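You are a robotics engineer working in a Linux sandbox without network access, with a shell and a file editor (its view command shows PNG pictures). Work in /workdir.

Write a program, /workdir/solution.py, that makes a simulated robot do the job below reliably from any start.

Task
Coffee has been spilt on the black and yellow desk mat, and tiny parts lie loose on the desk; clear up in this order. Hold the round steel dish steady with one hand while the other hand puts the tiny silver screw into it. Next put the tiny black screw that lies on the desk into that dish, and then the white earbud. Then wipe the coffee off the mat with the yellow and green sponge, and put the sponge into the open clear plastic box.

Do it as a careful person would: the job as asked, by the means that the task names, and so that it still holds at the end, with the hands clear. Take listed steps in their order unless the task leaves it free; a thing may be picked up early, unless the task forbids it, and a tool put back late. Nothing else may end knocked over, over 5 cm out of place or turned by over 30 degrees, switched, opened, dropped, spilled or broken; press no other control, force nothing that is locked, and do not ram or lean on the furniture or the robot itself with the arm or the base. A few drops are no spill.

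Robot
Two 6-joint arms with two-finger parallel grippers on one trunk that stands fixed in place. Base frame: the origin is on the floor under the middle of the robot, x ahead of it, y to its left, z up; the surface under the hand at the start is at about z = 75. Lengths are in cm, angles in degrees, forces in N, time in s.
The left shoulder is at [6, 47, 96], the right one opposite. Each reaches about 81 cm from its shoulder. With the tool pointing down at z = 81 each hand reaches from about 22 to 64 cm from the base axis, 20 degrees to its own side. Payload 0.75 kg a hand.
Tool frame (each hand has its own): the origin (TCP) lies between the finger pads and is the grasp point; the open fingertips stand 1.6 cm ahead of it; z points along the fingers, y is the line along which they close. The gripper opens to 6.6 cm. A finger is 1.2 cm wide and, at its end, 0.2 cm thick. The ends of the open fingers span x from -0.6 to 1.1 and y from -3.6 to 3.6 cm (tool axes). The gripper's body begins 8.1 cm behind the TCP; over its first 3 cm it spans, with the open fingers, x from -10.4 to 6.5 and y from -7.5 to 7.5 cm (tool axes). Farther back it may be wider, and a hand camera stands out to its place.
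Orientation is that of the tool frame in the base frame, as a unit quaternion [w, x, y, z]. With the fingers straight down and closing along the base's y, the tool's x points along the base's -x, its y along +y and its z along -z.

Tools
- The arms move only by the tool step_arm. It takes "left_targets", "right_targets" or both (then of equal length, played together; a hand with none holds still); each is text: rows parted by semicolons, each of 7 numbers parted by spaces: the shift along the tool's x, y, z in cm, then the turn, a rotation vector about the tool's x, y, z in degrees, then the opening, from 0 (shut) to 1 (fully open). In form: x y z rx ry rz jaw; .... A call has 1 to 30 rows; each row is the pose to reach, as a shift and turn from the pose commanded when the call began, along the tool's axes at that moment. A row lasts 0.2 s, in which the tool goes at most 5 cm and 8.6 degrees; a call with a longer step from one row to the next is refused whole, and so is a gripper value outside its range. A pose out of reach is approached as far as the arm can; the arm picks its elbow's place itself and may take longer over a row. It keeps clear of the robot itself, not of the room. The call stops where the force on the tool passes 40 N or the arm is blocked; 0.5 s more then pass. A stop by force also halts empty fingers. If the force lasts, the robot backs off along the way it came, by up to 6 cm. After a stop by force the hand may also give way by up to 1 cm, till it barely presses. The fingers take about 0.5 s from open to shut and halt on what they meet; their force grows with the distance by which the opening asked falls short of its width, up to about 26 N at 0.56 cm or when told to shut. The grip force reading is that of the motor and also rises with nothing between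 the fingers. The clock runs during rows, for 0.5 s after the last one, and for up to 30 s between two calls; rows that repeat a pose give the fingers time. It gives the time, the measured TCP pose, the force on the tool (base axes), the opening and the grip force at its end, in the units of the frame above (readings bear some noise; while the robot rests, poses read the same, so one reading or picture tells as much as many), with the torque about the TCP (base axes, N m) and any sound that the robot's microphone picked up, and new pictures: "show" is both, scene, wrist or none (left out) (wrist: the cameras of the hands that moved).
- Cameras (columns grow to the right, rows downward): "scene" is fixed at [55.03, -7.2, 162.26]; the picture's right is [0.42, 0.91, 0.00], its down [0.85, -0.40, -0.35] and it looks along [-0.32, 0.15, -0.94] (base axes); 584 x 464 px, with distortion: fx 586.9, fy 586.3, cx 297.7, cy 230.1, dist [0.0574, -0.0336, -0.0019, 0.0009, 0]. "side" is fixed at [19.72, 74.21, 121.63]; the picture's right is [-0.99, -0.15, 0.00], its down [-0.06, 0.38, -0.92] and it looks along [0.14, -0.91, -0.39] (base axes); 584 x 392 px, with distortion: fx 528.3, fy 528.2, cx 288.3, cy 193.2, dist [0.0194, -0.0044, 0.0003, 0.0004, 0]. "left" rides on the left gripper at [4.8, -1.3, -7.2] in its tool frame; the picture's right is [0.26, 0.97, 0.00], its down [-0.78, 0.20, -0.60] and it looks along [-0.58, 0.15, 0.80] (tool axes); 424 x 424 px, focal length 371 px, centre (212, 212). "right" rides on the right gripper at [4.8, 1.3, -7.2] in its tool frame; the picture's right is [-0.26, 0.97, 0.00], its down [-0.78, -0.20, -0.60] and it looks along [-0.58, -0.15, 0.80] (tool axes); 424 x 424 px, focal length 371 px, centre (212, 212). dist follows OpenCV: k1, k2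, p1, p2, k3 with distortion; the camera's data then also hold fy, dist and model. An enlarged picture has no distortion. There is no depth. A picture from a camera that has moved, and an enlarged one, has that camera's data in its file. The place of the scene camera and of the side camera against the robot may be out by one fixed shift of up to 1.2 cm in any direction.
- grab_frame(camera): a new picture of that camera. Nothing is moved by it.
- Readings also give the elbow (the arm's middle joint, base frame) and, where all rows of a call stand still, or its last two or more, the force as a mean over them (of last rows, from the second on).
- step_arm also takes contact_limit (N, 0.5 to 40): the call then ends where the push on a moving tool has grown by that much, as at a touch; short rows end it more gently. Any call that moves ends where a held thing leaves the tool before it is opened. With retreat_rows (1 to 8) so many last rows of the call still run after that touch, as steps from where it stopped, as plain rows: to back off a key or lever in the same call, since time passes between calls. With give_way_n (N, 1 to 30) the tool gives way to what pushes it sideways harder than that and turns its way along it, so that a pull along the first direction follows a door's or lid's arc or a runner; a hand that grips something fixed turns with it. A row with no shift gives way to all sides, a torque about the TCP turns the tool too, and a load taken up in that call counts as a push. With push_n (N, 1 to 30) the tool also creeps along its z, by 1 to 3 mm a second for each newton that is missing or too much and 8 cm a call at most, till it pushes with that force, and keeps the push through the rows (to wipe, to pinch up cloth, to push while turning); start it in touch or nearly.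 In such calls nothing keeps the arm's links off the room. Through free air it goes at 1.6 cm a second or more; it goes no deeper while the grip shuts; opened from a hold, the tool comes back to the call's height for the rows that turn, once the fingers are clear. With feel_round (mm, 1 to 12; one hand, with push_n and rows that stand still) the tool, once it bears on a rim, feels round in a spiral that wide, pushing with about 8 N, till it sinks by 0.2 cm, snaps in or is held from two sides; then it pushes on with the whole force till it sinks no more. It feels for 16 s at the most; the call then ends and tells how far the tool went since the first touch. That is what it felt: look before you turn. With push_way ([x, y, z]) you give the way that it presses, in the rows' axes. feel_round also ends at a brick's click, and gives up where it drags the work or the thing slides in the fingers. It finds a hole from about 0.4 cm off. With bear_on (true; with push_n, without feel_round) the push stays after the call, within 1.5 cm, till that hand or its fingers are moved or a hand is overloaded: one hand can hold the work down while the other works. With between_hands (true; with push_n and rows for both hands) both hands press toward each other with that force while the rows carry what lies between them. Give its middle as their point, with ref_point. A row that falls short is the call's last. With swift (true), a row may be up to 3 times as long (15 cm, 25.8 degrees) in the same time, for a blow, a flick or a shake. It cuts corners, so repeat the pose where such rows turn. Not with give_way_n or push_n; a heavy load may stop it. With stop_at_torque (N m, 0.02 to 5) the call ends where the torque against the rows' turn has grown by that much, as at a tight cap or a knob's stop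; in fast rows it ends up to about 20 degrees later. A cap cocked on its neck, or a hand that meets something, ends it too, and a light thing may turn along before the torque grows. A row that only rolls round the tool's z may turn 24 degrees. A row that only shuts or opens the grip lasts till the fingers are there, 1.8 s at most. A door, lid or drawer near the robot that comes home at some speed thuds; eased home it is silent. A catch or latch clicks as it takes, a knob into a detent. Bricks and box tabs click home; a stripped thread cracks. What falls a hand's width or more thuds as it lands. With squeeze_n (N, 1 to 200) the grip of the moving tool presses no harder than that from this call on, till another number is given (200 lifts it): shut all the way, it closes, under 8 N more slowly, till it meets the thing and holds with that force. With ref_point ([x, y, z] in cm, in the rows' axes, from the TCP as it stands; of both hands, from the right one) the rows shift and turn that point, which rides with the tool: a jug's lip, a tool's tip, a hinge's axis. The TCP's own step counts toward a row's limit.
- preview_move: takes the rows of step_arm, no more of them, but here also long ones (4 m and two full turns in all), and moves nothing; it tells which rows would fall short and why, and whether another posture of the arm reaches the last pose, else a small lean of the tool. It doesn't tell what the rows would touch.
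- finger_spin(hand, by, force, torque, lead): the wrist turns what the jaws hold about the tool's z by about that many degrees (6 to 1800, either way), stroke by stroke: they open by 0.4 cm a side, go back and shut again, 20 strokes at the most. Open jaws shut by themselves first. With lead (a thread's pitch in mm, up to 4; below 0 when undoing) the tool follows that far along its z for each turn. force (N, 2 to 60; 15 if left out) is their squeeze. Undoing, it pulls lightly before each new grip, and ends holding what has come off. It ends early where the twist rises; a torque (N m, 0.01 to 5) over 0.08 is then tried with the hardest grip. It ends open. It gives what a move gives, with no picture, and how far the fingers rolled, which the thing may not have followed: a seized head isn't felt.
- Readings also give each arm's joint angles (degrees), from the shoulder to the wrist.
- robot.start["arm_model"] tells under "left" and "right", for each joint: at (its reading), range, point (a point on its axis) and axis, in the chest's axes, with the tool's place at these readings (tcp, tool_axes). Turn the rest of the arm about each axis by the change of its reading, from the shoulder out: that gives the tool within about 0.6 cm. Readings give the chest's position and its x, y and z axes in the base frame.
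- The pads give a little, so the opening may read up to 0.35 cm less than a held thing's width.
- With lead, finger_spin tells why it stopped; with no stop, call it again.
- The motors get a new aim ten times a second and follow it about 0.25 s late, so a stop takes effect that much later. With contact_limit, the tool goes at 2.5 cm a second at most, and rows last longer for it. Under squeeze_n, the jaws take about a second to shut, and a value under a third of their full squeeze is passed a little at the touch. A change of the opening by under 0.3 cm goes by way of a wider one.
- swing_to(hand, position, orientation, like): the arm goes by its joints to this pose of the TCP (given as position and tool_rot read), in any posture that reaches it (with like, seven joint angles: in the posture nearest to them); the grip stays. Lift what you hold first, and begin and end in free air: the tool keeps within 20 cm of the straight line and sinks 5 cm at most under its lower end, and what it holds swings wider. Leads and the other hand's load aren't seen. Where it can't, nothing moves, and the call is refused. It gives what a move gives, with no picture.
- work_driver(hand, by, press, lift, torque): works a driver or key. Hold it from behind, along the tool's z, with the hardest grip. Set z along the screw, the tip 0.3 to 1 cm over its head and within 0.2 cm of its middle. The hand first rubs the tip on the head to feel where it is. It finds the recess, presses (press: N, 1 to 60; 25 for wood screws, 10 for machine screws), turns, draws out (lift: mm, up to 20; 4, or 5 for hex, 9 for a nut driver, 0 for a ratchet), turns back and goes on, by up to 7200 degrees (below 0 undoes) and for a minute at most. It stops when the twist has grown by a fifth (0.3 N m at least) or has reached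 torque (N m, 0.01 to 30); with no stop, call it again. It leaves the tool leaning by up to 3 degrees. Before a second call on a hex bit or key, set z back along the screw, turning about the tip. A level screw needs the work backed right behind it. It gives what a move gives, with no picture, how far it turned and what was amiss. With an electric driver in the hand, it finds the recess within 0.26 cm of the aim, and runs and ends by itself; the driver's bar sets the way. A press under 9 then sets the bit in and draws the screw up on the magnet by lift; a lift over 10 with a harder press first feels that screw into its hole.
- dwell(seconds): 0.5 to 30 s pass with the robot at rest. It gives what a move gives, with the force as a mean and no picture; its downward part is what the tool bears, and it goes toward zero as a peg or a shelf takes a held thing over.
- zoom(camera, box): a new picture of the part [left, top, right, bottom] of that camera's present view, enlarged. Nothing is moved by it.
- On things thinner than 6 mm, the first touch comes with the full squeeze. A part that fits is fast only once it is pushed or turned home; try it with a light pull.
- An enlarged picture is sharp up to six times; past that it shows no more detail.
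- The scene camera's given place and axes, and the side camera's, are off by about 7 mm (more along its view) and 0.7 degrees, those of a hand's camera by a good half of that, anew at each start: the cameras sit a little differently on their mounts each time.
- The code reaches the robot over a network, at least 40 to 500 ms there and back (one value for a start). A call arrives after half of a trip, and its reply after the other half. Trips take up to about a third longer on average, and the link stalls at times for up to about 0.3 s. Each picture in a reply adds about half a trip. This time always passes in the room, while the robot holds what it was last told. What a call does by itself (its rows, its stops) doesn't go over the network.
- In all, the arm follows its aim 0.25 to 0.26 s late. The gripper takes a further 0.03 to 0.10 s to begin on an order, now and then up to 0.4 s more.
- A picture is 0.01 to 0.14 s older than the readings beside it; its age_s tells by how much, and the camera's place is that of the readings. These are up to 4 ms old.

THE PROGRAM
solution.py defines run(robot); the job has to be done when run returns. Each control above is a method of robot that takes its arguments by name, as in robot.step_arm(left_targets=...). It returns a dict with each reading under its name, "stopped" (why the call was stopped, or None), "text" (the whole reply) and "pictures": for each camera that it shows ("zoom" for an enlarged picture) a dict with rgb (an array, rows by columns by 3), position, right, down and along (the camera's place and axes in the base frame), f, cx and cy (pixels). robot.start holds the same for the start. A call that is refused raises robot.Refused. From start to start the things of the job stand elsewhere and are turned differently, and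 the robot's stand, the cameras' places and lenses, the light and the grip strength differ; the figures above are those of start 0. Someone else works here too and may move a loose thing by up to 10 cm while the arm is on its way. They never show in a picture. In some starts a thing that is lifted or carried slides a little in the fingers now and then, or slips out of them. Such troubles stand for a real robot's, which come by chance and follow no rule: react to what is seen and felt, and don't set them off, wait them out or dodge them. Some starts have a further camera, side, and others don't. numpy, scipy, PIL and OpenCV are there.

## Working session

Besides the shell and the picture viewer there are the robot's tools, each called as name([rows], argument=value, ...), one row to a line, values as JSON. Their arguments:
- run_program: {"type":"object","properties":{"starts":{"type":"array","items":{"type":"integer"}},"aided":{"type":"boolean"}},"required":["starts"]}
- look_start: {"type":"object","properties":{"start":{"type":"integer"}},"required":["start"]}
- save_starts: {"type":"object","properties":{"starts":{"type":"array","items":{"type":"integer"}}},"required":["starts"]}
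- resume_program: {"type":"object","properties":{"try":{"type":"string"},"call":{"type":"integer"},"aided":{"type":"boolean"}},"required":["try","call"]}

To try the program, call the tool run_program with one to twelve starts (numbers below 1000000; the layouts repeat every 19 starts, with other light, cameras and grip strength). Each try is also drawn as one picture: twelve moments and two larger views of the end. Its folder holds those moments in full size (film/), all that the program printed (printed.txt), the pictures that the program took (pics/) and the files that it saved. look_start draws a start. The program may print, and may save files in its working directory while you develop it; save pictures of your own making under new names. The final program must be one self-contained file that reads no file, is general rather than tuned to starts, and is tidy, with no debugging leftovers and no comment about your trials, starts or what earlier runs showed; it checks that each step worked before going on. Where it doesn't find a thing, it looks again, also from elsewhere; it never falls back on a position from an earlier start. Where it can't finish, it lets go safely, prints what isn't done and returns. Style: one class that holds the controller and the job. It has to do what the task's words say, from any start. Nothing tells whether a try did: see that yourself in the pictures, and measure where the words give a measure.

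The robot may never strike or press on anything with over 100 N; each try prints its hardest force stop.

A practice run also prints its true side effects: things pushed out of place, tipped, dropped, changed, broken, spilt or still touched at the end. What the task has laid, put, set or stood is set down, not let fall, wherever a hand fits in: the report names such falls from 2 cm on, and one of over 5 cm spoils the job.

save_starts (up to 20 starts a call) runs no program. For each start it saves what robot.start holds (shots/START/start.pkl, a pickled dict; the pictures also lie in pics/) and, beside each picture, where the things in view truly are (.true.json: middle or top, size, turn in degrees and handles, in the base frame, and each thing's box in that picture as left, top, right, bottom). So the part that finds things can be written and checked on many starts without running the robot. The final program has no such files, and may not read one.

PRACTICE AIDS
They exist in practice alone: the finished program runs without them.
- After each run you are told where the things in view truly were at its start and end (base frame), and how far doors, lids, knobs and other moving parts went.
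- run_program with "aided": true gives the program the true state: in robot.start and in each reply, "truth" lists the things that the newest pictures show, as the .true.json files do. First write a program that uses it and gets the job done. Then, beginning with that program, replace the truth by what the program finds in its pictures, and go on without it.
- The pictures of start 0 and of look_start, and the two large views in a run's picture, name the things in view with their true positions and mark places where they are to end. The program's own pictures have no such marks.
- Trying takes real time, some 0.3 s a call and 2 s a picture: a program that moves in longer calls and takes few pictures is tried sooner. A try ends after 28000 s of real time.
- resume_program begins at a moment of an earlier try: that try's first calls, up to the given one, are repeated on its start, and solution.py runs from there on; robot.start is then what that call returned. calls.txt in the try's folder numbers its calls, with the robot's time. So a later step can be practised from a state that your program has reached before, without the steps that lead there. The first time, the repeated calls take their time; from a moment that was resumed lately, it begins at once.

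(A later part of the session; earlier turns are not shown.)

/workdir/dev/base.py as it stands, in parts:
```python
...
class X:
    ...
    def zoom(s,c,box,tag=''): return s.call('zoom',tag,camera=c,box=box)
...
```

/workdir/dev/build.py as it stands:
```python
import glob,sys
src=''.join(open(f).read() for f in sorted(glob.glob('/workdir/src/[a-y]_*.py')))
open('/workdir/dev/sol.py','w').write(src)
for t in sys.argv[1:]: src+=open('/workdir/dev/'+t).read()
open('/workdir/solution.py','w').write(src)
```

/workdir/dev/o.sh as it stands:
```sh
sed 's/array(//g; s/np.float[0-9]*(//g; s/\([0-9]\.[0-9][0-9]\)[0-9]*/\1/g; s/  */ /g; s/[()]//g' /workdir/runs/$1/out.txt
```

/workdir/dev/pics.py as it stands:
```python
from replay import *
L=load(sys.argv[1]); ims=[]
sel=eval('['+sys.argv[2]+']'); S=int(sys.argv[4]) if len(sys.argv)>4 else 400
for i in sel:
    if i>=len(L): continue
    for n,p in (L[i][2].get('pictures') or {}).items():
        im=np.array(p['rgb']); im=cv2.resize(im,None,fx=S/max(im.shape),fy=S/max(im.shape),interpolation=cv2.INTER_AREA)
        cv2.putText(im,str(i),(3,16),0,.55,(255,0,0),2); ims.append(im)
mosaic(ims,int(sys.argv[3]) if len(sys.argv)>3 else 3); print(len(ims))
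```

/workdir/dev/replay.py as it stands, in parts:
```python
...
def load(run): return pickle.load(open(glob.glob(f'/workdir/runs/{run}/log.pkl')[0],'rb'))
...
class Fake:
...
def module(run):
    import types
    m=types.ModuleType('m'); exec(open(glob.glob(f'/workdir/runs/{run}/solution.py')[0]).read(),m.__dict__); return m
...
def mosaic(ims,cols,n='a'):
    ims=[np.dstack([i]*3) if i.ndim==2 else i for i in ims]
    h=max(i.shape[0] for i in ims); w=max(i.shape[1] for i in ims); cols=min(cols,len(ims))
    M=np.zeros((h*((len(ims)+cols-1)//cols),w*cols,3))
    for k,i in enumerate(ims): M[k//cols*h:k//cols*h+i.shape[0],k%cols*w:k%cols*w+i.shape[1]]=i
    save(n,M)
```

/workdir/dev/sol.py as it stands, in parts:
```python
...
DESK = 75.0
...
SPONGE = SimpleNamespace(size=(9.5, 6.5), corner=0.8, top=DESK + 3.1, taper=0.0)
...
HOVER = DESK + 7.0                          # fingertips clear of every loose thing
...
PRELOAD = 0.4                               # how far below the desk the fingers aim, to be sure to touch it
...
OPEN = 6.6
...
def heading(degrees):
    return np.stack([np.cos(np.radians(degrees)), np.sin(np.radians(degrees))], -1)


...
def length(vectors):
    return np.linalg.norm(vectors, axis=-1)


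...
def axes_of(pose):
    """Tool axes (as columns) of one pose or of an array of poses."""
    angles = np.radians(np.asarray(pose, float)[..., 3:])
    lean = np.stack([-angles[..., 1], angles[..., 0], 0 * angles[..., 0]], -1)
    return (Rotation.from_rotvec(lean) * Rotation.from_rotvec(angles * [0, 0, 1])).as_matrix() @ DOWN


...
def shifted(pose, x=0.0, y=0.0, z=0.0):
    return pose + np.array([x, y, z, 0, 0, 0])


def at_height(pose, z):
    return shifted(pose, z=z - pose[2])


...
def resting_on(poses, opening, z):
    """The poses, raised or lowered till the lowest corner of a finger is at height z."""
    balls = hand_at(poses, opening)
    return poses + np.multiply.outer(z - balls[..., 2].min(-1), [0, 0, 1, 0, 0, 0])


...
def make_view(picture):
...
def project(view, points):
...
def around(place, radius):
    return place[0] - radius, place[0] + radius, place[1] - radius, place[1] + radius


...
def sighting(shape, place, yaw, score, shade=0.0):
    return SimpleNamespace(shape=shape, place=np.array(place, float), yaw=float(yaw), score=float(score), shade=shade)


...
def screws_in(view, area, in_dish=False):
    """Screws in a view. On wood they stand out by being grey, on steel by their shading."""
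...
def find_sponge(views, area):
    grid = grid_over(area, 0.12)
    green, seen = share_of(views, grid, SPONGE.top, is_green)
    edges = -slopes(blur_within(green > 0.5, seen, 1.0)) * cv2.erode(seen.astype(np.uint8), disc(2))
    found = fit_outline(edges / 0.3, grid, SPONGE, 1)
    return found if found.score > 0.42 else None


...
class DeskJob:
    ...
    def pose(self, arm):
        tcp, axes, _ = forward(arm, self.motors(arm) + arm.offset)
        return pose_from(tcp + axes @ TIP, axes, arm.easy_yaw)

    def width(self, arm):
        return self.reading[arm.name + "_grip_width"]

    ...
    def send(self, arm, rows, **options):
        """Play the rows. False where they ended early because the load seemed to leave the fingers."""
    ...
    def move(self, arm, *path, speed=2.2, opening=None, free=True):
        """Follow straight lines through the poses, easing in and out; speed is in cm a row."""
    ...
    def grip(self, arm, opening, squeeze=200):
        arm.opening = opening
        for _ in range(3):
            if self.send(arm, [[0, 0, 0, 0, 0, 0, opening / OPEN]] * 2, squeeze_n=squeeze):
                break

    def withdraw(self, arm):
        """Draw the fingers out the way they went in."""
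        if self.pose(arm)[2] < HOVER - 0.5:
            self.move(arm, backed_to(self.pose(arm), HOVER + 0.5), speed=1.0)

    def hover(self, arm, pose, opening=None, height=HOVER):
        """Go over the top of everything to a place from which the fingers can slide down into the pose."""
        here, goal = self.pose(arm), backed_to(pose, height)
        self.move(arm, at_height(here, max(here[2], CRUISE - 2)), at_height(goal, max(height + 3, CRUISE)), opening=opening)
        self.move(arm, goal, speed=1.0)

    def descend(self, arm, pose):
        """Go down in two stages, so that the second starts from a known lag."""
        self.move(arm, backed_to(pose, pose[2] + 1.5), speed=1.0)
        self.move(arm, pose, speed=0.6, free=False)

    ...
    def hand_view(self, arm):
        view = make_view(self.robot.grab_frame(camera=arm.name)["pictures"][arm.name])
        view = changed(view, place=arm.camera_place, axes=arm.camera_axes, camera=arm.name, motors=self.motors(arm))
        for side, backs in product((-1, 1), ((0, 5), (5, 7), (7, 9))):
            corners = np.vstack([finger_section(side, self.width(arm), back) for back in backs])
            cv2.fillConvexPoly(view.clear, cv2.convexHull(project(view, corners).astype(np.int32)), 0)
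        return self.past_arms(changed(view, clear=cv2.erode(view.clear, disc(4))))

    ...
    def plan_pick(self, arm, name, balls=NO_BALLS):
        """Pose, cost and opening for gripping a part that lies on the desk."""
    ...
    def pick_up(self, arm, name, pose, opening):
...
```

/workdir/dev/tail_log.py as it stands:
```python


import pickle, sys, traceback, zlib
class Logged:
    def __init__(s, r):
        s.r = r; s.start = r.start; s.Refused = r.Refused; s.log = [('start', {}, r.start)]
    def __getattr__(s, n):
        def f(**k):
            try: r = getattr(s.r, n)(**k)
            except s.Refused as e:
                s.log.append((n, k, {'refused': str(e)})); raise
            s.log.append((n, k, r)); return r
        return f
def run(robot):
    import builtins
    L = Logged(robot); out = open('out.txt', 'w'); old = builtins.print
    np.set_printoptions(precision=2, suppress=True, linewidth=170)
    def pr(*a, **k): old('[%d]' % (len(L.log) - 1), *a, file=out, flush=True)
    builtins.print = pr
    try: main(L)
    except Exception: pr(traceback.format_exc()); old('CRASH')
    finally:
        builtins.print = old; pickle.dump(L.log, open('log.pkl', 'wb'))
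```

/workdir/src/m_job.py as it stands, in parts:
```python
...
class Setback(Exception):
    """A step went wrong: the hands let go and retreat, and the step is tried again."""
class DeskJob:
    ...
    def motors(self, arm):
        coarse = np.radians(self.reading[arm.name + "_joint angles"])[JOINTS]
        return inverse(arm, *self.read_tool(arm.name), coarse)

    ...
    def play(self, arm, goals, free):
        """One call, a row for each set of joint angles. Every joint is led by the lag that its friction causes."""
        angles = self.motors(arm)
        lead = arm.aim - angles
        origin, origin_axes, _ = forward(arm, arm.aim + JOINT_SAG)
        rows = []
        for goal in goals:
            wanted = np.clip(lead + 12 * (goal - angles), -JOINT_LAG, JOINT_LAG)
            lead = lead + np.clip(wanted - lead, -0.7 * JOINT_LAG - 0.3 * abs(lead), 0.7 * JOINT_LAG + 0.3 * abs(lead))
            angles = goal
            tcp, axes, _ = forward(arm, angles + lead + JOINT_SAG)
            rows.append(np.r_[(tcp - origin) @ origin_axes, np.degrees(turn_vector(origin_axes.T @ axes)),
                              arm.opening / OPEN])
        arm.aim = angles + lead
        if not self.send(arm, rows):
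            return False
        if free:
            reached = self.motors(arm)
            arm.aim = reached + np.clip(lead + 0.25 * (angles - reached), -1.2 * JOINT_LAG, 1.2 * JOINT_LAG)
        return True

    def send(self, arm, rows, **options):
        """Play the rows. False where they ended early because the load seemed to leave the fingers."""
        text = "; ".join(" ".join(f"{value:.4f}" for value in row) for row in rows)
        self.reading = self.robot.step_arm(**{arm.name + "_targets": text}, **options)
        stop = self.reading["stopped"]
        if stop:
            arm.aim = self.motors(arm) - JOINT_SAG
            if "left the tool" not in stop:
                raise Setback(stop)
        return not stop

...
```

```bash
cd /workdir/dev; cat > mkres.py <<'E'
from replay import *
import base64,zlib,os
S={}
for a in sys.argv[1:]:
    run,call=a.split(':'); f=f'/workdir/cache/state_{run}_{call}.pkl'
    if not os.path.exists(f):
        L=load(run); m=module(run); J=[]; m.print=lambda *a:0
        init=m.DeskJob.__init__
        def i2(s,r): J.append(s); init(s,r)
        m.DeskJob.__init__=i2
        try: m.main(Fake(L,int(call)))
        except End as e: print('end',e)
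        d=dict(vars(J[0])); key=tuple(np.round(L[int(call)][2].get('time_s',0),1) for _ in [0]); t=d['reading']['time_s']; d.pop('robot'); d.pop('reading'); d['scene'].rgb=np.zeros_like(d['scene'].rgb)
        pickle.dump((t,d),open(f,'wb'))
    t,d=pickle.load(open(f,'rb')); S[t]=d; print(a,t,list(d['things']))
open('tail_state.py','w').write(f'''
def resumed(robot):
    import base64,zlib
    S=pickle.loads(zlib.decompress(base64.b64decode({base64.b64encode(zlib.compress(pickle.dumps(S)))!r})))
    j=DeskJob(robot); d=S[min(S,key=lambda t:abs(t-robot.start['time_s']))]
    for a,b in zip(j.arms,d.pop('arms')): vars(a).update(vars(b))
    d.pop('left'); d.pop('right'); vars(j).update(d); return j
def tr(j,n): return [t for t in j.reading.get('truth',[]) if t['name']==n]
def snap(j,p,cam='side',r=45):
    if cam not in j.robot.start['pictures']: return
    v=make_view(j.robot.start['pictures'][cam]); u=project(v,np.array(p[:3],float)); h,w=v.rgb.shape[:2]
    u=np.clip(u,r,[w-r,h-r])
    j.robot.zoom(camera=cam,box=[int(x) for x in (*(u-r),*(u+r))])
''')
E
time python3 mkres.py 012_start2:140 012_start10:58
cat > tail_x3.py <<'E'
def st(j,a,*w):
    t=tr(j,'sponge'); t=t[0] if t else {}
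    print(*w,j.pose(a)[:3],j.width(a),j.reading[a.name+'_grasp_force'],'Fz',j.reading[a.name+'_force'][2],t.get('centre'),np.array(t.get('corners',[[0,0,0]]))[:,2])
def main(robot):
    j=resumed(robot); a=j.left; t=j.things['sponge']; print(tr(j,'sponge'))
    for op,z,cl in ((5.4,76.0,2.5),(5.4,76.0,1.0),(4.4,76.0,0.8),(6.0,76.0,3.0)):
        yaw=(t.yaw-a.easy_yaw+90)%180-90+a.easy_yaw
        j.hover(a,np.r_[t.place-4*heading(yaw),DESK,0,0,yaw],OPEN,HOVER+2.5)
        t=find_sponge([j.hand_view(a)],around(t.place,12)); yaw+=(t.yaw-yaw+90)%180-90
        p=np.r_[t.place,z,0,0,yaw]; print('---',op,z,cl)
        j.move(a,at_height(p,81),opening=op); j.descend(a,p); st(j,a,'down')
        j.grip(a,cl); st(j,a,'grip'); j.move(a,shifted(p,z=5),speed=1); st(j,a,'up'); snap(j,shifted(p,z=4),r=60); j.hand_view(a)
        j.descend(a,shifted(p,z=1.0)); j.grip(a,op); st(j,a,'open'); j.withdraw(a); st(j,a,'out')
E
python3 build.py tail_log.py tail_state.py tail_x3.py
```

```text
end (141, 'step_arm')
012_start2:140 301.5 ['dish', 'box', 'sponge']
end (59, 'step_arm')
012_start10:58 108.0 ['dish', 'box', 'sponge', 'earbud', 'silver screw', 'black screw']
real	0m39.985s
user	0m41.494s
sys	0m1.865s
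```

resume_program(try="012_start2", call=140, aided=true)

```text
start 2: the program ran to its end; ended at 302 s after 0 calls; force stops 0; side effects: sponge was laid on the spill, not wiped over it; picture: runs/013_start2/film.png
truly, at the start (base frame, cm): steel parts dish middle [41.0, -4.0, 77.1], turned -90.0 degrees; case screw middle [31.7, 4.6, 75.3], turned -114.0 degrees; parts dish top [41.0, -4.0, 76.4], turned -90.0 degrees; case screw middle [38.4, 5.6, 75.3], turned -122.0 degrees; earbud middle [37.6, -14.8, 76.1], turned 36.0 degrees; sponge middle [39.2, 13.9, 76.6]; screw tub top [50.0, 11.0, 75.4], turned -90.0 degrees; parts box middle [50.0, 11.0, 78.0], turned -90.0 degrees; video adapter cover middle [34.3, 42.9, 77.6], turned -37.0 degrees; soldering iron middle [62.2, -7.8, 78.8], turned -90.0 degrees; opened home computer middle [45.3, 51.0, 78.9], turned -37.0 degrees
truly, at the end (base frame, cm): steel parts dish middle [41.1, -3.8, 77.1], turned -90.0 degrees; case screw middle [41.3, -4.3, 76.7], turned -52.0 degrees; parts dish top [41.1, -3.8, 76.4], turned -90.0 degrees; case screw middle [41.1, -4.4, 77.0], turned -85.0 degrees; earbud middle [39.1, -6.1, 77.5], turned 37.0 degrees; sponge middle [39.2, 13.9, 76.6]; screw tub top [50.0, 11.0, 75.4], turned -90.0 degrees; video adapter cover middle [34.3, 42.9, 77.6], turned -37.0 degrees; opened home computer middle [45.3, 51.0, 78.9], turned -37.0 degrees; desk mat middle [49.9, 65.0, 75.1], turned -90.0 degrees; memory chip middle [57.9, -48.9, 75.3], turned -102.0 degrees; memory chip middle [58.4, -43.8, 75.3], turned -66.0 degrees; solder wick middle [59.4, -38.6, 75.4], turned -115.0 degrees; memory chip middle [62.2, -46.2, 75.3], turned -128.0 degrees
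truly, parts that move: soldering station switch turns from 0 (shut) to 44 (open) degrees: -0 at the start, -0 to -0 on the way, -0 at the end; right key slides from 0 (shut) to 4 (open) mm: -0 at the start, -0 to -0 on the way, -0 at the end; down key slides from 0 (shut) to 4 (open) mm: -0 at the start, -0 to -0 on the way, -0 at the end; temperature dial turns from 0 (shut) to 270 (open) degrees: 0 at the start, 0 to 0 on the way, 0 at the end; left key slides from 0 (shut) to 4 (open) mm: -0 at the start, -0 to -0 on the way, -0 at the end; fan rotor turns from 0 (shut) to 360 (open) degrees: 0 at the start, 0 to 0 on the way, 0 at the end
CRASH
```

```bash
cd /workdir/dev; tail -5 ../runs/013_start2/out.txt | cut -c1-200
```

```text
  File "solution.py", line 680, in make_arm
    camera = make_view(self.reading["pictures"][name])
                       ~~~~~~~~~~~~~~~~~~~~~~~~^^^^^^
KeyError: 'left'
```

```bash
cd /workdir/dev; python3 - <<'E'
s=open('mkres.py').read()
s=s.replace("""    j=DeskJob(robot); d=S""","""    j=DeskJob.__new__(DeskJob); j.robot=robot; j.reading=robot.dwell(seconds=0.5); d=S""").replace("robot.start['time_s']","j.reading['time_s']+0.7")
s=s.replace("""    for a,b in zip(j.arms,d.pop('arms')): vars(a).update(vars(b))
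    d.pop('left'); d.pop('right'); vars(j).update(d); return j""","""    vars(j).update(d); return j""")
s=s.replace("d['scene'].rgb=np.zeros_like(d['scene'].rgb)","d['scene'].rgb=np.zeros_like(d['scene'].rgb)")
s=s.replace("t,d=pickle.load(open(f,'rb')); S[t]=d;","t,d=pickle.load(open(f,'rb')); S[t]=d; d['cams']={c:dict(p,rgb=np.zeros_like(p['rgb'])) for c,p in load(run)[0][2]['pictures'].items()};")
s=s.replace("j.robot.start['pictures']","j.cams")
open('mkres.py','w').write(s)
E
python3 mkres.py 012_start2:140 012_start10:58; python3 build.py tail_log.py tail_state.py tail_x3.py
```

```text
012_start2:140 301.5 ['dish', 'box', 'sponge']
012_start10:58 108.0 ['dish', 'box', 'sponge', 'earbud', 'silver screw', 'black screw']
```

resume_program(try="012_start2", call=140, aided=true)

```text
start 2: the program ran to its end; ended at 406 s after 61 calls; force stops 0; side effects: sponge was laid on the spill, not wiped over it; picture: runs/014_start2/film.png
truly, at the start (base frame, cm): steel parts dish middle [41.0, -4.0, 77.1], turned -90.0 degrees; case screw middle [31.7, 4.6, 75.3], turned -114.0 degrees; parts dish top [41.0, -4.0, 76.4], turned -90.0 degrees; case screw middle [38.4, 5.6, 75.3], turned -122.0 degrees; earbud middle [37.6, -14.8, 76.1], turned 36.0 degrees; sponge middle [39.2, 13.9, 76.6]; screw tub top [50.0, 11.0, 75.4], turned -90.0 degrees; parts box middle [50.0, 11.0, 78.0], turned -90.0 degrees; video adapter cover middle [34.3, 42.9, 77.6], turned -37.0 degrees; soldering iron middle [62.2, -7.8, 78.8], turned -90.0 degrees; opened home computer middle [45.3, 51.0, 78.9], turned -37.0 degrees
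truly, at the end (base frame, cm): steel parts dish middle [41.1, -3.8, 77.1], turned -90.0 degrees; case screw middle [41.3, -4.3, 76.7], turned -52.0 degrees; parts dish top [41.1, -3.8, 76.4], turned -90.0 degrees; case screw middle [41.1, -4.4, 77.0], turned -85.0 degrees; earbud middle [39.1, -6.1, 77.5], turned 37.0 degrees; sponge middle [40.0, 12.9, 76.6]; screw tub top [50.0, 11.0, 75.4], turned -90.0 degrees; parts box middle [50.0, 11.0, 78.0], turned -90.0 degrees; soldering iron middle [62.2, -7.8, 78.8], turned -90.0 degrees; video adapter cover middle [34.3, 42.9, 77.6], turned -37.0 degrees; iron cord middle [69.7, 15.1, 75.5]; iron stand middle [62.2, -8.3, 77.3], turned -90.0 degrees; opened home computer middle [45.3, 51.0, 78.9], turned -37.0 degrees; memory chip middle [57.9, -48.9, 75.3], turned -102.0 degrees; memory chip middle [58.4, -43.8, 75.3], turned -66.0 degrees; solder wick middle [59.4, -38.6, 75.4], turned -115.0 degrees
truly, parts that move: right key slides from 0 (shut) to 4 (open) mm: -0 at the start, -0 to -0 on the way, -0 at the end; down key slides from 0 (shut) to 4 (open) mm: -0 at the start, -0 to -0 on the way, -0 at the end
```

```bash
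cd /workdir/dev; sh o.sh 014_start2 | cut -c1-160; python3 pics.py 014_start2 '10,25,40,55,11,26,41,56' 4 300
```

```text
[1] [{'name': 'sponge', 'centre': [39.2, 13.9, 76.6], 'corners': [[43.4, 10.5, 76.7], [40.7, 19.1, 77.9], [35.0, 17.3, 75.3], [37.7, 8.7, 75.3]], 'top_z': 78.2}
[4] --- 5.4 76.0 2.5
[7] down [39.05 13.9 76.58] 5.46 1.1 Fz 13.5 [39.3, 13.8, 76.5] [76.7 75.5 75.6 75.3]
[10] grip [39.23 13.87 77.01] 2.6 2.4 Fz 3.4 [39.3, 13.8, 76.5] [75.3 75.6 75.8 75.4]
[11] up [39.04 13.87 81.28] 2.5 0.0 Fz -8.7 [39.6, 13.7, 76.6] [77.9 76.7 75.3 75.3]
[16] open [38.78 14.09 77.27] 5.25 0.1 Fz 9.5 [39.8, 13.7, 76.6] [77.8 76.7 75.5 75.4]
[17] out [38.88 14.03 82.63] 5.38 0.0 Fz -8.4 [39.8, 13.6, 76.6] [77.9 75.3 75.3 75.3]
[20] --- 5.4 76.0 1.0
[23] down [39.71 13.64 76.59] 5.44 1.4 Fz 13.7 [39.9, 13.5, 76.5] [76.7 75.5 75.6 75.3]
[24] grip [39.82 13.61 76.56] 1.28 8.8 Fz 14.6 [39.9, 13.5, 76.5] [75.3 75.6 76. 75.6]
[25] up [39.92 13.53 78.43] 1.01 0.1 Fz 3.6 [39.8, 13.6, 76.6] [75.3 75.3 75.3 75.3]
[30] open [39.68 14. 77.14] 5.35 0.0 Fz 7.0 [38.6, 13.3, 76.9] [76.7 76.6 77.6 77.7]
[31] out [39.6 13.88 82.49] 5.4 0.0 Fz -9.4 [39.1, 13.4, 76.6] [75.3 75.3 76.7 75.3]
[34] --- 4.4 76.0 0.8
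[37] down [39.07 13.43 76.72] 4.41 1.0 Fz 13.9 [39.3, 13.3, 76.5] [76.6 75.6 75.8 75.3]
[39] grip [39.55 13.57 76.84] 0.8 0.3 Fz 2.0 [39.1, 13.3, 76.6] [75.4 75.7 75.5 75.4]
[40] up [38.91 13.44 81.34] 0.78 0.0 Fz -9.7 [39.1, 13.2, 76.6] [75.3 75.3 75.3 77.9]
[45] open [39.03 13.71 77.35] 4.16 0.1 Fz 9.6 [39.0, 13.2, 76.5] [75.4 75.4 76.7 75.3]
[46] out [39.16 13.66 82.62] 4.37 0.1 Fz -9.0 [39.1, 13.2, 76.6] [75.3 75.3 75.3 75.3]
[49] --- 6.0 76.0 3.0
[52] down [38.9 13.26 76.55] 6.01 1.2 Fz 11.2 [39.2, 13.1, 76.5] [76.6 75.4 75.5 75.3]
[54] grip [39.11 13.06 76.87] 3.15 5.4 Fz 5.6 [39.3, 13.1, 76.5] [76.6 75.6 75.8 75.4]
[55] up [39.35 12.78 78.28] 3.04 0.1 Fz 3.7 [40.0, 13.0, 76.6] [77.9 75.3 75.3 75.3]
[60] open [38.68 13.35 77.23] 6.01 0.1 Fz 8.9 [40.7, 13.2, 77.0] [77.6 77.5 76.9 76.8]
[61] out [38.89 13.43 82.52] 6.03 0.0 Fz -9.6 [40.0, 12.9, 76.6] [77.9 76.7 75.3 75.3]
3
```

View /workdir/view/a.png

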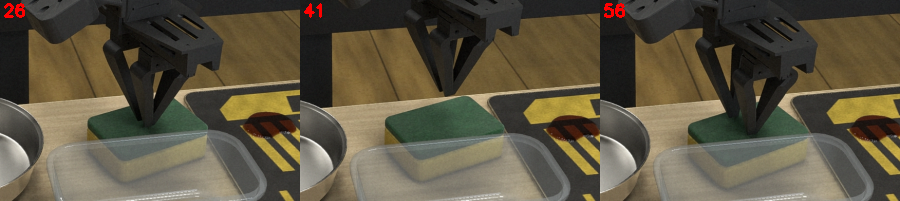

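```bash
cd /workdir/dev; cat > tail_x3.py <<'E'
def sz(j):
    t=tr(j,'sponge'); return t[0]['centre'][2] if t else None
def main(robot):
    j=resumed(robot); a=j.left; t=j.things['sponge']; home=np.array([37.,13.])
    V={'old':[(16,.6,2.1),(16,-.4,2.1),(0,-.4,2.1),(0,-.4,1.3)],
       'shallow':[(14,.6,2.5),(14,-.2,2.5),(0,-.7,2.5),(0,-1.0,1.3)],
       'onego':[(14,.6,2.5),[(14,-.2,2.5),(0,-.7,2.5),(0,-1.0,1.3)]],
       'straight':[(0,0,2.5),(0,0,1.3)]}
    rng=np.random.default_rng(1)
    for k in range(24):
        name=list(V)[k%4]; side=(-1,1)[k//4%2]
        yaw=(t.yaw-a.easy_yaw+90)%180-90+a.easy_yaw
        j.hover(a,np.r_[t.place-4*heading(yaw),DESK,0,0,yaw],OPEN,HOVER+2.5)
        t=find_sponge([j.hand_view(a)],around(t.place,12)); yaw+=(t.yaw-yaw+90)%180-90
        def tilted(angle,out,z):
            across=side*heading(yaw+90); reach,rise=OPEN/2*heading(angle)
            return np.r_[t.place+1.5*heading(yaw)+across*(OPEN/2+out-reach),DESK+z+rise,across*angle,yaw]
        S=V[name]; j.move(a,tilted(*S[0][:2],7),speed=1.3); j.move(a,tilted(*S[0][:2],4),speed=1); Z=[]
        for s in S:
            P=[tilted(*x) for x in (s if isinstance(s,list) else [s])]; j.move(a,*P,speed=.6); Z.append(sz(j)); p=P[-1]
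        e=j.pose(a)[2]-p[2]
        j.grip(a,4.0); Z.append(sz(j)); f0=j.reading['left_grasp_force']
        for _ in range(3):
            if j.move(a,shifted(p,z=3),speed=1): break
        print(name,side,round(yaw),Z,'ez %.2f'%e,f0,j.reading['left_grasp_force'],j.width(a),'hang %.2f'%(sz(j)-j.pose(a)[2]))
        yaw=rng.uniform(-130,40); p=np.r_[home+1.5*heading(yaw),DESK+1.5,0,0,yaw]; t=sighting(SPONGE,home,yaw,1)
        j.move(a,shifted(p,z=3)); j.descend(a,p); j.grip(a,OPEN); j.withdraw(a); print('   released',sz(j))
        for _ in range(4):
            if sz(j)>77: j.move(a,shifted(j.pose(a),z=1)); j.move(a,shifted(j.pose(a),z=-1)); print('   ..',sz(j))
E
python3 build.py tail_log.py tail_state.py tail_x3.py
```

```text
(no output)
```

resume_program(try="012_start2", call=140, aided=true)

```text
start 2: the program ran to its end; ended at 393 s after 44 calls; force stops 0; side effects: sponge is still touched; sponge was laid on the spill, not wiped over it; picture: runs/015_start2/film.png
truly, at the start (base frame, cm): steel parts dish middle [41.0, -4.0, 77.1], turned -90.0 degrees; case screw middle [31.7, 4.6, 75.3], turned -114.0 degrees; parts dish top [41.0, -4.0, 76.4], turned -90.0 degrees; case screw middle [38.4, 5.6, 75.3], turned -122.0 degrees; earbud middle [37.6, -14.8, 76.1], turned 36.0 degrees; sponge middle [39.2, 13.9, 76.6]; screw tub top [50.0, 11.0, 75.4], turned -90.0 degrees; parts box middle [50.0, 11.0, 78.0], turned -90.0 degrees; video adapter cover middle [34.3, 42.9, 77.6], turned -37.0 degrees; soldering iron middle [62.2, -7.8, 78.8], turned -90.0 degrees; opened home computer middle [45.3, 51.0, 78.9], turned -37.0 degrees
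truly, at the end (base frame, cm): steel parts dish middle [41.1, -3.8, 77.1], turned -90.0 degrees; case screw middle [41.3, -4.3, 76.7], turned -52.0 degrees; parts dish top [41.1, -3.8, 76.4], turned -90.0 degrees; case screw middle [41.1, -4.4, 77.0], turned -85.0 degrees; earbud middle [39.1, -6.1, 77.5], turned 37.0 degrees; sponge middle [33.3, 9.8, 82.4]; screw tub top [50.5, 10.9, 75.4], turned -90.0 degrees; parts box middle [50.5, 10.9, 78.0], turned -90.0 degrees; soldering iron middle [62.2, -7.8, 78.8], turned -90.0 degrees; video adapter cover middle [34.3, 42.9, 77.6], turned -37.0 degrees; iron stand middle [62.2, -8.3, 77.3], turned -90.0 degrees; iron cord middle [69.7, 15.1, 75.5]; opened home computer middle [45.3, 51.0, 78.9], turned -37.0 degrees; memory chip middle [57.9, -48.9, 75.3], turned -102.0 degrees; memory chip middle [58.4, -43.8, 75.3], turned -66.0 degrees; solder wick middle [59.4, -38.6, 75.4], turned -115.0 degrees
truly, parts that move: right key slides from 0 (shut) to 4 (open) mm: -0 at the start, -0 to -0 on the way, -0 at the end; down key slides from 0 (shut) to 4 (open) mm: -0 at the start, -0 to -0 on the way, -0 at the end
CRASH
```

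```bash
cd /workdir/dev; sh o.sh 015_start2 | cut -c1-160
```

```text
[12] old -1 -73 [76.6, 76.6, 76.6, 76.6, 76.6] ez 0.26 5.8 4.6 4.09 hang -0.26
[17] released 76.6
[28] shallow -1 -40 [76.6, 76.6, 76.6, 76.6, 76.6] ez -0.11 6.2 5.3 4.18 hang 0.09
[33] released 80.3
[35] .. 80.3
[37] .. 80.2
[39] .. 80.2
[41] .. 80.1
[44] Traceback most recent call last:
 File "solution.py", line 1280, in run
 try: mainL
 ~~~~^^^
 File "solution.py", line 1309, in main
 t=find_sponge[j.hand_viewa],aroundt.place,12; yaw+=t.yaw-yaw+90%180-90
 ^^^^^
AttributeError: 'NoneType' object has no attribute 'yaw'
```

```bash
cd /workdir/dev; cat > tail_x3.py <<'E'
def sz(j):
    t=tr(j,'sponge'); return t[0]['centre'][2] if t else 0
def main(robot):
    j=resumed(robot); a=j.left; t=j.things['sponge']; home=np.array([36.,13.])
    V={'shallow':[(14,.6,2.5),(14,-.2,2.5),(0,-.7,2.5),(0,-1.0,1.3)],
       'onego':[(14,.6,2.5),[(14,-.2,2.5),(0,-.7,2.5),(0,-1.0,1.3)]],
       'high':[(14,.6,2.5),[(14,-.2,2.5),(0,-.7,2.5),(0,-1.0,1.9)]]}
    rng=np.random.default_rng(1)
    for k in range(18):
        name=list(V)[k%3]; side=(-1,1)[k%2]; off=(1.5,0,2.8)[k//3%3]
        yaw=(t.yaw-a.easy_yaw+90)%180-90+a.easy_yaw
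        j.hover(a,np.r_[t.place-4*heading(yaw),DESK,0,0,yaw],OPEN,HOVER+2.5)
        t=find_sponge([j.hand_view(a)],around(t.place,12)); yaw+=(t.yaw-yaw+90)%180-90
        def tilted(angle,out,z):
            across=side*heading(yaw+90); reach,rise=OPEN/2*heading(angle)
            return np.r_[t.place+off*heading(yaw)+across*(OPEN/2+out-reach),DESK+z+rise,across*angle,yaw]
        S=V[name]; j.move(a,tilted(*S[0][:2],7),speed=1.3); j.move(a,tilted(*S[0][:2],4),speed=1); Z=[]
        for s in S:
            P=[tilted(*x) for x in (s if isinstance(s,list) else [s])]; j.move(a,*P,speed=.6); Z.append(sz(j)); p=P[-1]
        e=j.pose(a)[2]-p[2]
        j.grip(a,4.0); Z.append(sz(j)); f0=j.reading['left_grasp_force']
        for _ in range(3):
            if j.move(a,shifted(p,z=3),speed=1): break
        print(name,off,side,round(yaw),max(Z),'ez %.2f'%e,f0,j.reading['left_grasp_force'],j.width(a),'hang %.2f'%(sz(j)-j.pose(a)[2]))
        yaw=rng.uniform(-120,30); p=np.r_[home+off*heading(yaw),DESK+4.6,0,0,yaw]
        j.move(a,shifted(p,z=1)); j.move(a,p,speed=.6); H=[]
        for c in (5.5,5.5,5.5,4,4,4,2,2,2,0,0,0):
            j.grip(a,OPEN); H.append((sz(j),j.width(a)))
            if sz(j)<76.9: break
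            j.grip(a,c); H.append(j.reading['left_grasp_force'])
        print('   release',H); j.withdraw(a); T=tr(j,'sponge')[0]; t=sighting(SPONGE,T['centre'][:2],yaw,1)
E
python3 build.py tail_log.py tail_state.py tail_x3.py
```

```text
(no output)
```

resume_program(try="012_start2", call=140, aided=true)

```text
start 2: the program ran to its end; ended at 839 s after 250 calls; force stops 0; side effects: none; picture: runs/016_start2/film.png
truly, at the start (base frame, cm): steel parts dish middle [41.0, -4.0, 77.1], turned -90.0 degrees; case screw middle [31.7, 4.6, 75.3], turned -114.0 degrees; parts dish top [41.0, -4.0, 76.4], turned -90.0 degrees; case screw middle [38.4, 5.6, 75.3], turned -122.0 degrees; earbud middle [37.6, -14.8, 76.1], turned 36.0 degrees; sponge middle [39.2, 13.9, 76.6]; screw tub top [50.0, 11.0, 75.4], turned -90.0 degrees; parts box middle [50.0, 11.0, 78.0], turned -90.0 degrees; video adapter cover middle [34.3, 42.9, 77.6], turned -37.0 degrees; soldering iron middle [62.2, -7.8, 78.8], turned -90.0 degrees; opened home computer middle [45.3, 51.0, 78.9], turned -37.0 degrees
truly, at the end (base frame, cm): steel parts dish middle [41.1, -3.8, 77.1], turned -90.0 degrees; case screw middle [41.3, -4.3, 76.7], turned -52.0 degrees; parts dish top [41.1, -3.8, 76.4], turned -90.0 degrees; case screw middle [41.1, -4.4, 77.0], turned -85.0 degrees; earbud middle [39.1, -6.1, 77.5], turned 37.0 degrees; sponge middle [36.8, 12.6, 76.6]; screw tub top [50.9, 10.8, 75.4], turned -91.0 degrees; parts box middle [50.9, 10.8, 78.0], turned -91.0 degrees; soldering iron middle [62.2, -7.8, 78.8], turned -90.0 degrees; iron stand middle [62.2, -8.3, 77.3], turned -90.0 degrees; iron cord middle [69.7, 15.1, 75.5]; video adapter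 cover middle [34.3, 42.9, 77.6], turned -37.0 degrees; opened home computer middle [45.3, 51.0, 78.9], turned -37.0 degrees; memory chip middle [57.9, -48.9, 75.3], turned -102.0 degrees; memory chip middle [58.4, -43.8, 75.3], turned -66.0 degrees; solder wick middle [59.4, -38.6, 75.4], turned -115.0 degrees
truly, parts that move: right key slides from 0 (shut) to 4 (open) mm: -0 at the start, -0 to -0 on the way, -0 at the end; down key slides from 0 (shut) to 4 (open) mm: -0 at the start, -0 to -0 on the way, -0 at the end
```

```bash
cd /workdir/dev; sh o.sh 016_start2 | cut -c1-260
```

```text
[12] shallow 1.5 -1 -73 76.6 ez 0.30 5.4 4.6 4.12 hang -0.46
[15] release [76.6, 6.59]
[25] onego 1.5 1 -38 76.6 ez 0.01 6.0 5.2 4.16 hang -0.16
[28] release [76.6, 6.55]
[38] high 1.5 -1 21 76.6 ez 0.16 4.7 3.3 4.09 hang -0.82
[41] release [76.6, 6.59]
[54] shallow 0 1 -98 76.6 ez -0.14 6.2 6.0 4.16 hang 0.18
[57] release [76.6, 6.55]
[67] onego 0 -1 23 76.6 ez 0.20 5.9 5.4 4.12 hang -0.28
[70] release [76.6, 6.59]
[81] high 0 1 -73 76.6 ez 0.30 4.7 4.1 4.09 hang -0.97
[84] release [76.6, 6.59]
[96] shallow 2.8 -1 -56 76.6 ez -0.09 5.6 4.9 4.16 hang 0.13
[99] release [76.6, 6.55]
[109] onego 2.8 1 13 76.6 ez 0.07 5.3 4.4 4.14 hang -0.30
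[112] release [76.6, 6.59]
[122] high 2.8 -1 -63 76.7 ez 0.08 3.6 4.0 4.14 hang -0.89
[125] release [76.6, 6.59]
[137] shallow 1.5 1 -28 76.6 ez 0.01 5.7 5.0 4.18 hang -0.14
[140] release [76.6, 6.57]
[150] onego 1.5 -1 -116 76.6 ez 0.03 5.5 5.6 4.14 hang -0.11
[153] release [76.6, 6.59]
[163] high 1.5 1 -4 76.7 ez -0.05 7.1 4.2 4.09 hang -0.65
[166] release [76.6, 6.59]
[178] shallow 0 -1 -47 76.6 ez -0.05 6.8 5.1 4.18 hang 0.13
[181] release [76.6, 6.57]
[191] onego 0 1 -71 76.6 ez 0.12 5.9 5.2 4.12 hang -0.23
[194] release [76.6, 6.59]
[204] high 0 -1 -2 76.6 ez 0.05 4.7 4.9 4.09 hang -0.67
[207] release [76.6, 6.59]
[220] shallow 2.8 1 -75 76.6 ez 0.14 4.5 4.8 4.14 hang -0.32
[223] release [76.6, 6.59]
[233] onego 2.8 -1 -56 76.6 ez -0.09 6.0 5.1 4.22 hang 0.11
[236] release [76.6, 6.57]
[246] high 2.8 1 -93 76.6 ez 0.15 4.5 3.7 4.05 hang -0.93
[249] release [76.6, 6.55]
```

```bash
cd /workdir/dev; cat > g1.py <<'E'
from replay import *
import re
ims=[]
for f in sorted(glob.glob(f'/workdir/runs/{sys.argv[1]}/out.txt')):
    run=f.split('/')[-2]; L=load(run)
    for l in open(f):
        num=lambda s:np.array([float(x) for x in re.findall(r'-?\d+\.\d*',s)])
        if ' plan ' in l: arm='left' if ' left ' in l else 'right'; p=num(l)[:6]
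        if ' touch ' in l:
            i=int(l[1:l.index(']')]); e=num(l); sh=np.array([6,47 if arm=='left' else -47]); u=p[:2]-sh; d=np.linalg.norm(u); u/=d; t=np.array([-u[1],u[0]])*(1 if arm=='left' else -1)
            T=(e[:2]@u,e[:2]@t,e[2]); im=np.array(L[i+1][2]['pictures'][arm]['rgb'])[80:230,137:287].copy(); cv2.putText(im,run[9:],(2,14),0,.5,(255,0,0),1); ims.append(im)
        if ' gripped ' in l and num(l)[6]<1.5:
            e=num(l); print(run,arm,'d%.0f'%d,p[3:],np.array(T),np.array([e[:2]@u,e[:2]@t,e[2]]),e[6])
mosaic(ims,7)
E
python3 g1.py '012*'
```

```text
012_start1 left d61 [ -4.     8.   -62.56] [ 0.24  0.02 -0.04] [ 0.21 -0.33 -0.04] 0.46
012_start1 left d54 [  0.     0.   -79.09] [ 0.05 -0.01 -0.08] [ 0.11 -0.12 -0.08] 0.49
012_start10 left d49 [ -8.   -12.   -78.12] [ 0.1  -0.21  0.08] [ 0.16 -0.15 -0.13] 0.0
012_start10 right d45 [-12. -20.  75.] [-0.07  0.09 -0.05] [ 0.14 -0.11 -0.16] 0.0
012_start10 left d54 [-12.     0.     1.18] [-0.02 -0.16  0.12] [0.35 0.07 0.15] 0.52
012_start15 left d50 [ -20.    -16.   -157.38] [ 0.05 -0.1  -0.06] [ 0.25 -0.1  -0.12] 0.48
012_start15 left d53 [ -4.    20.   -30.19] [ 0.05  0.06 -0.11] [ 0.21  0.03 -0.27] 0.48
012_start17 left d65 [-20.  12. -21.] [ 0.2  -0.23  0.05] [ 0.27 -0.1  -0.01] 0.5
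012_start17 right d62 [-8.  -8.  79.9] [ 0.11 -0.01 -0.03] [ 0.13 -0.1  -0.13] 0.5
012_start18 left d49 [ -4.    -8.   -42.02] [-0.03 -0.18 -0.  ] [ 0.22 -0.27 -0.08] 0.46
012_start18 left d54 [-12.     4.    13.63] [ 0.   -0.13  0.13] [ 0.31 -0.05  0.03] 0.5
012_start2 left d49 [   0.      0.   -112.45] [-0.05 -0.   -0.07] [ 0.19 -0.03 -0.06] 0.53
012_start2 left d52 [   0.     12.   -108.05] [ 0.11  0.03 -0.06] [ 0.16 -0.   -0.09] 0.48
012_start4 left d58 [  -4.      0.   -165.25] [ 0.16 -0.07  0.05] [ 0.15 -0.03  0.03] 0.5
012_start4 right d60 [-4. -8. 48.] [ 0.09 -0.02  0.02] [ 0.23  0.22 -0.03] 0.5
012_start7 left d51 [  0.     0.   -44.57] [ 0.02 -0.09 -0.05] [ 0.11 -0.   -0.05] 0.48
012_start7 right d60 [-4.  -4.  80.7] [ 0.08  0.08 -0.05] [ 0.46  0.05 -0.07] 0.48
```

View /workdir/view/a.png

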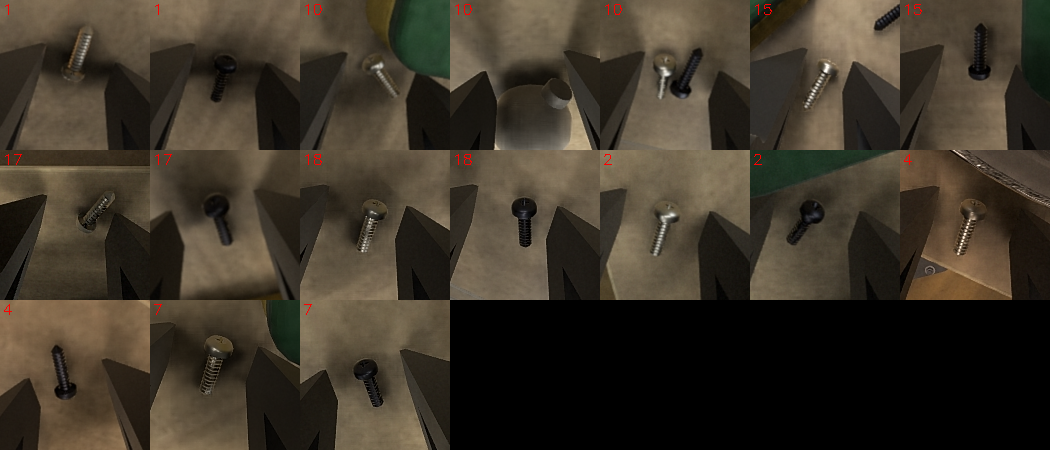

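```bash
cd /workdir/dev; cat > tail_x4.py <<'E'
def main(robot):
    j=resumed(robot); a=j.right; home=np.array([40.,-32.]); rng=np.random.default_rng(2)
    p,_,op=j.plan_pick(a,'black screw'); j.pick_up(a,'black screw',p,op); j.withdraw(a)
    def put():
        p=np.r_[home,DESK+.3,0,0,rng.uniform(10,80)]; j.move(a,at_height(j.pose(a),max(j.pose(a)[2],79)),at_height(p,max(j.pose(a)[2],79))); j.descend(a,p); j.grip(a,2.0)
    def where(): return min(tr(j,'case screw'),key=lambda t:length(t['centre'][:2]-home))
    put()
    for skew,roll,err,ramp in product((0,30,45),(0,14),(-.5,0,.5),(0,1)):
        j.move(a,np.r_[home,HOVER+2,0,0,45]); T=where(); yaw=(T['yaw']+skew*rng.choice([-1,1])-45+90)%180-90+45
        j.move(a,np.r_[T['centre'][:2],HOVER,0,0,yaw],opening=2.0)
        s=screws_in(j.hand_view(a),around(T['centre'],4))
        if not s: print('unseen'); continue
        s=s[0]; p=np.r_[s.place+.5*heading(s.yaw)+(err-.15)*heading(yaw),DESK+.3,roll*heading(yaw+90),yaw]
        u=a.shoulder[:2]-p[:2]; p[:2]+=.2*u/length(u)
        p[:3]+=.3*axes_of(p)[:,2]; p=resting_on(p,2.0,DESK)
        j.descend(a,shifted(p,z=-PRELOAD)); j.move(a,resting_on(p,.6,DESK-PRELOAD),opening=.9,free=False); t0=j.reading['time_s']
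        if ramp: a.opening=0; j.send(a,[[0]*6+[o/OPEN] for o in np.linspace(.8,0,9)],squeeze_n=200)
        else: j.grip(a,0.)
        t1=j.reading['time_s']-t0; w=j.width(a); stp=j.reading['stopped']; j.move(a,shifted(p,z=3),speed=1)
        ok=j.width(a)>.06
        if not ok: j.move(a,np.r_[home,HOVER+8,0,0,45])
        print(skew,roll,err,'ramp' if ramp else 'fast','head','fwd' if heading(yaw)@heading(s.yaw)>0 else 'rear',w,j.width(a),'t%.1f'%t1,'moved %.1f'%length(np.array(where()['centre'][:2])-T['centre'][:2]),bool(stp))
        if ok: put()
E
python3 build.py tail_log.py tail_state.py tail_x4.py
```

```text
(no output)
```

resume_program(try="012_start10", call=58, aided=true)

```text
start 10: the program ran to its end; ended at 111 s after 2 calls; force stops 0; side effects: sponge was laid on the spill, not wiped over it; picture: runs/017_start10/film.png
truly, at the start (base frame, cm): steel parts dish middle [41.0, -4.0, 77.1], turned -90.0 degrees; case screw middle [35.2, 6.9, 75.3], turned -30.0 degrees; parts dish top [41.0, -4.0, 76.4], turned -90.0 degrees; case screw middle [42.9, 8.7, 75.3], turned 175.0 degrees; earbud middle [43.2, -19.1, 76.1], turned -99.0 degrees; sponge middle [36.2, 13.1, 76.6]; screw tub top [50.0, 11.0, 75.4], turned -90.0 degrees; parts box middle [50.0, 11.0, 78.0], turned -90.0 degrees; soldering iron middle [62.2, -7.8, 78.8], turned -90.0 degrees; iron stand middle [62.2, -8.3, 77.3], turned -90.0 degrees; video adapter cover middle [34.3, 42.9, 77.6], turned -37.0 degrees; circuit board middle [60.6, -23.2, 76.0], turned -86.0 degrees; soldering station switch middle [68.7, 4.6, 82.0], turned to -0.0 degrees (shut 0.0, open 44.0); temperature dial middle [68.8, 6.6, 78.1], turned to 0.0 degrees (shut 0.0,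 open 270.0); circuit board middle [60.6, -32.2, 76.0], turned -114.0 degrees
truly, at the end (base frame, cm): steel parts dish middle [41.0, -4.0, 77.1], turned -90.0 degrees; case screw middle [35.2, 6.9, 75.3], turned -30.0 degrees; parts dish top [41.0, -4.0, 76.4], turned -90.0 degrees; case screw middle [42.9, 8.7, 75.3], turned 175.0 degrees; earbud middle [43.2, -19.1, 76.1], turned -99.0 degrees; sponge middle [36.2, 13.1, 76.6]; screw tub top [50.0, 11.0, 75.4], turned -90.0 degrees; video adapter cover middle [34.3, 42.9, 77.6], turned -37.0 degrees; opened home computer middle [45.3, 51.0, 78.9], turned -37.0 degrees; desk mat middle [49.9, 65.0, 75.1], turned -90.0 degrees; memory chip middle [57.9, -48.9, 75.3], turned -102.0 degrees; memory chip middle [58.4, -43.8, 75.3], turned -66.0 degrees; solder wick middle [59.4, -38.6, 75.4], turned -115.0 degrees; memory chip middle [62.2, -46.2, 75.3], turned -128.0 degrees
truly, parts that move: soldering station switch turns from 0 (shut) to 44 (open) degrees: -0 at the start, -0 to -0 on the way, -0 at the end; temperature dial turns from 0 (shut) to 270 (open) degrees: 0 at the start, 0 to 0 on the way, 0 at the end; right key slides from 0 (shut) to 4 (open) mm: -0 at the start, -0 to -0 on the way, -0 at the end; down key slides from 0 (shut) to 4 (open) mm: -0 at the start, -0 to -0 on the way, -0 at the end; left key slides from 0 (shut) to 4 (open) mm: -0 at the start, -0 to -0 on the way, -0 at the end
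CRASH
```

```bash
cd /workdir/dev; sh o.sh 017_start10 | cut -c1-160
```

```text
[2] Traceback most recent call last:
 File "solution.py", line 1280, in run
 try: mainL
 ~~~~^^^
 File "solution.py", line 1298, in main
 p,_,op=j.plan_picka,'black screw'; j.pick_upa,'black screw',p,op; j.withdrawa
 ~~~~~~~~~^^^^^^^^^^^^^^^^^^^^^^
 File "solution.py", line 1074, in pick_up
 self.hoverarm, pose, opening
 ~~~~~~~~~~^^^^^^^^^^^^^^^^^^^^
 File "solution.py", line 772, in hover
 self.movearm, at_heighthere, maxhere[2], CRUISE - 2, at_heightgoal, maxheight + 3, CRUISE, opening=opening
 ~~~~~~~~~^^^^^^^^^^^^^^^^^^^^^^^^^^^^^^^^^^^^^^^^^^^^^^^^^^^^^^^^^^^^^^^^^^^^^^^^^^^^^^^^^^^^^^^^^^^^^^^^^^^^^^^^^^^
 File "solution.py", line 756, in move
 return allself.playarm, part, free for part in np.array_splitgoals, lengoals + 29 // 30
 File "solution.py", line 756, in <genexpr>
 return allself.playarm, part, free for part in np.array_splitgoals, lengoals + 29 // 30
 ~~~~~~~~~^^^^^^^^^^^^^^^^^
 File "solution.py", line 723, in play
 if not self.sendarm, rows:
 ~~~~~~~~~^^^^^^^^^^^
 File "solution.py", line 733, in send
 self.reading = self.robot.step_arm**{arm.name + "_targets": text}, **options
 ~~~~~~~~~~~~~~~~~~~^^^^^^^^^^^^^^^^^^^^^^^^^^^^^^^^^^^^^^^^^^^^
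 File "solution.py", line 1269, in f
 try: r = getattrs.r, n**k
 ~~~~~~~~~~~~~~~^^^^^
 return self._answer
 ~~~~~~~~~~~~^^
 raise Refusedgot["refused"]
Refused: row 1 steps farther than a row can; nothing moved
```

```bash
cd /workdir; python3 - <<'E'
p='src/m_job.py'; s=open(p).read()
s=s.replace("""        arm.aim = angles + lead
        if not self.send(arm, rows):
            return False
        if free:""","""        if not self.send(arm, rows):
            return False
        arm.aim = angles + lead
        if free:""")
s=s.replace("""        self.reading = self.robot.step_arm(**{arm.name + "_targets": text}, **options)
""","""        try:
            self.reading = self.robot.step_arm(**{arm.name + "_targets": text}, **options)
        except self.robot.Refused as refusal:
            raise Setback(f"a move was refused ({refusal})") from refusal
""")
open(p,'w').write(s)
p='dev/mkres.py'; s=open(p).read()
s=s.replace("    vars(j).update(d); return j","""    vars(j).update(d)
    for a in j.arms:
        if abs(a.aim-j.motors(a)).max()>.06: a.aim=j.motors(a)
    return j""")
open(p,'w').write(s)
E
cd dev; python3 mkres.py 012_start2:140 012_start10:58; python3 build.py tail_log.py tail_state.py tail_x4.py
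```

```text
012_start2:140 301.5 ['dish', 'box', 'sponge']
012_start10:58 108.0 ['dish', 'box', 'sponge', 'earbud', 'silver screw', 'black screw']
```

resume_program(try="012_start10", call=58, aided=true)

```text
start 10: the program ran to its end; ended at 313 s after 113 calls; force stops 1, the hardest at 40 N; side effects: sponge was laid on the spill, not wiped over it; picture: runs/018_start10/film.png
truly, at the start (base frame, cm): steel parts dish middle [41.0, -4.0, 77.1], turned -90.0 degrees; case screw middle [35.2, 6.9, 75.3], turned -30.0 degrees; parts dish top [41.0, -4.0, 76.4], turned -90.0 degrees; case screw middle [42.9, 8.7, 75.3], turned 175.0 degrees; earbud middle [43.2, -19.1, 76.1], turned -99.0 degrees; sponge middle [36.2, 13.1, 76.6]; screw tub top [50.0, 11.0, 75.4], turned -90.0 degrees; parts box middle [50.0, 11.0, 78.0], turned -90.0 degrees; soldering iron middle [62.2, -7.8, 78.8], turned -90.0 degrees; iron stand middle [62.2, -8.3, 77.3], turned -90.0 degrees; video adapter cover middle [34.3, 42.9, 77.6], turned -37.0 degrees; circuit board middle [60.6, -23.2, 76.0], turned -86.0 degrees; soldering station switch middle [68.7, 4.6, 82.0], turned to -0.0 degrees (shut 0.0, open 44.0); temperature dial middle [68.8, 6.6, 78.1], turned to 0.0 degrees (shut 0.0, open 270.0); circuit board middle [60.6, -32.2, 76.0], turned -114.0 degrees
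truly, at the end (base frame, cm): steel parts dish middle [41.0, -4.0, 77.1], turned -90.0 degrees; case screw middle [35.2, 6.9, 75.3], turned -30.0 degrees; parts dish top [41.0, -4.0, 76.4], turned -90.0 degrees; case screw middle [37.9, -29.2, 75.2], turned -104.0 degrees; earbud middle [43.2, -19.1, 76.1], turned -99.0 degrees; sponge middle [36.2, 13.1, 76.6]; screw tub top [50.0, 11.0, 75.4], turned -90.0 degrees; circuit board middle [60.6, -32.2, 76.0], turned -114.0 degrees; circuit board middle [60.6, -23.2, 76.0], turned -86.0 degrees; video adapter cover middle [34.3, 42.9, 77.6], turned -37.0 degrees; circuit board middle [68.4, -24.6, 76.0], turned -59.0 degrees; opened home computer middle [45.3, 51.0, 78.9], turned -37.0 degrees; iron stand middle [62.2, -8.3, 77.3], turned -90.0 degrees; soldering iron middle [62.2, -7.8, 78.8], turned -90.0 degrees; eraser drawer middle [75.1, -38.9, 76.8], slid to 0.0 (shut 0.0, open 10.0); capacitor middle [76.2, -25.3, 75.6], turned -55.0 degrees
truly, parts that move: soldering station switch turns from 0 (shut) to 44 (open) degrees: -0 at the start, -0 to -0 on the way, -0 at the end; temperature dial turns from 0 (shut) to 270 (open) degrees: 0 at the start, 0 to 0 on the way, 0 at the end; eraser drawer slides from 0 (shut) to 100 (open) mm: 0 at the start, 0 to 0 on the way, 0 at the end; fume fan switch turns from 0 (shut) to 44 (open) degrees: -0 at the start, -0 to -0 on the way, -0 at the end
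CRASH
```

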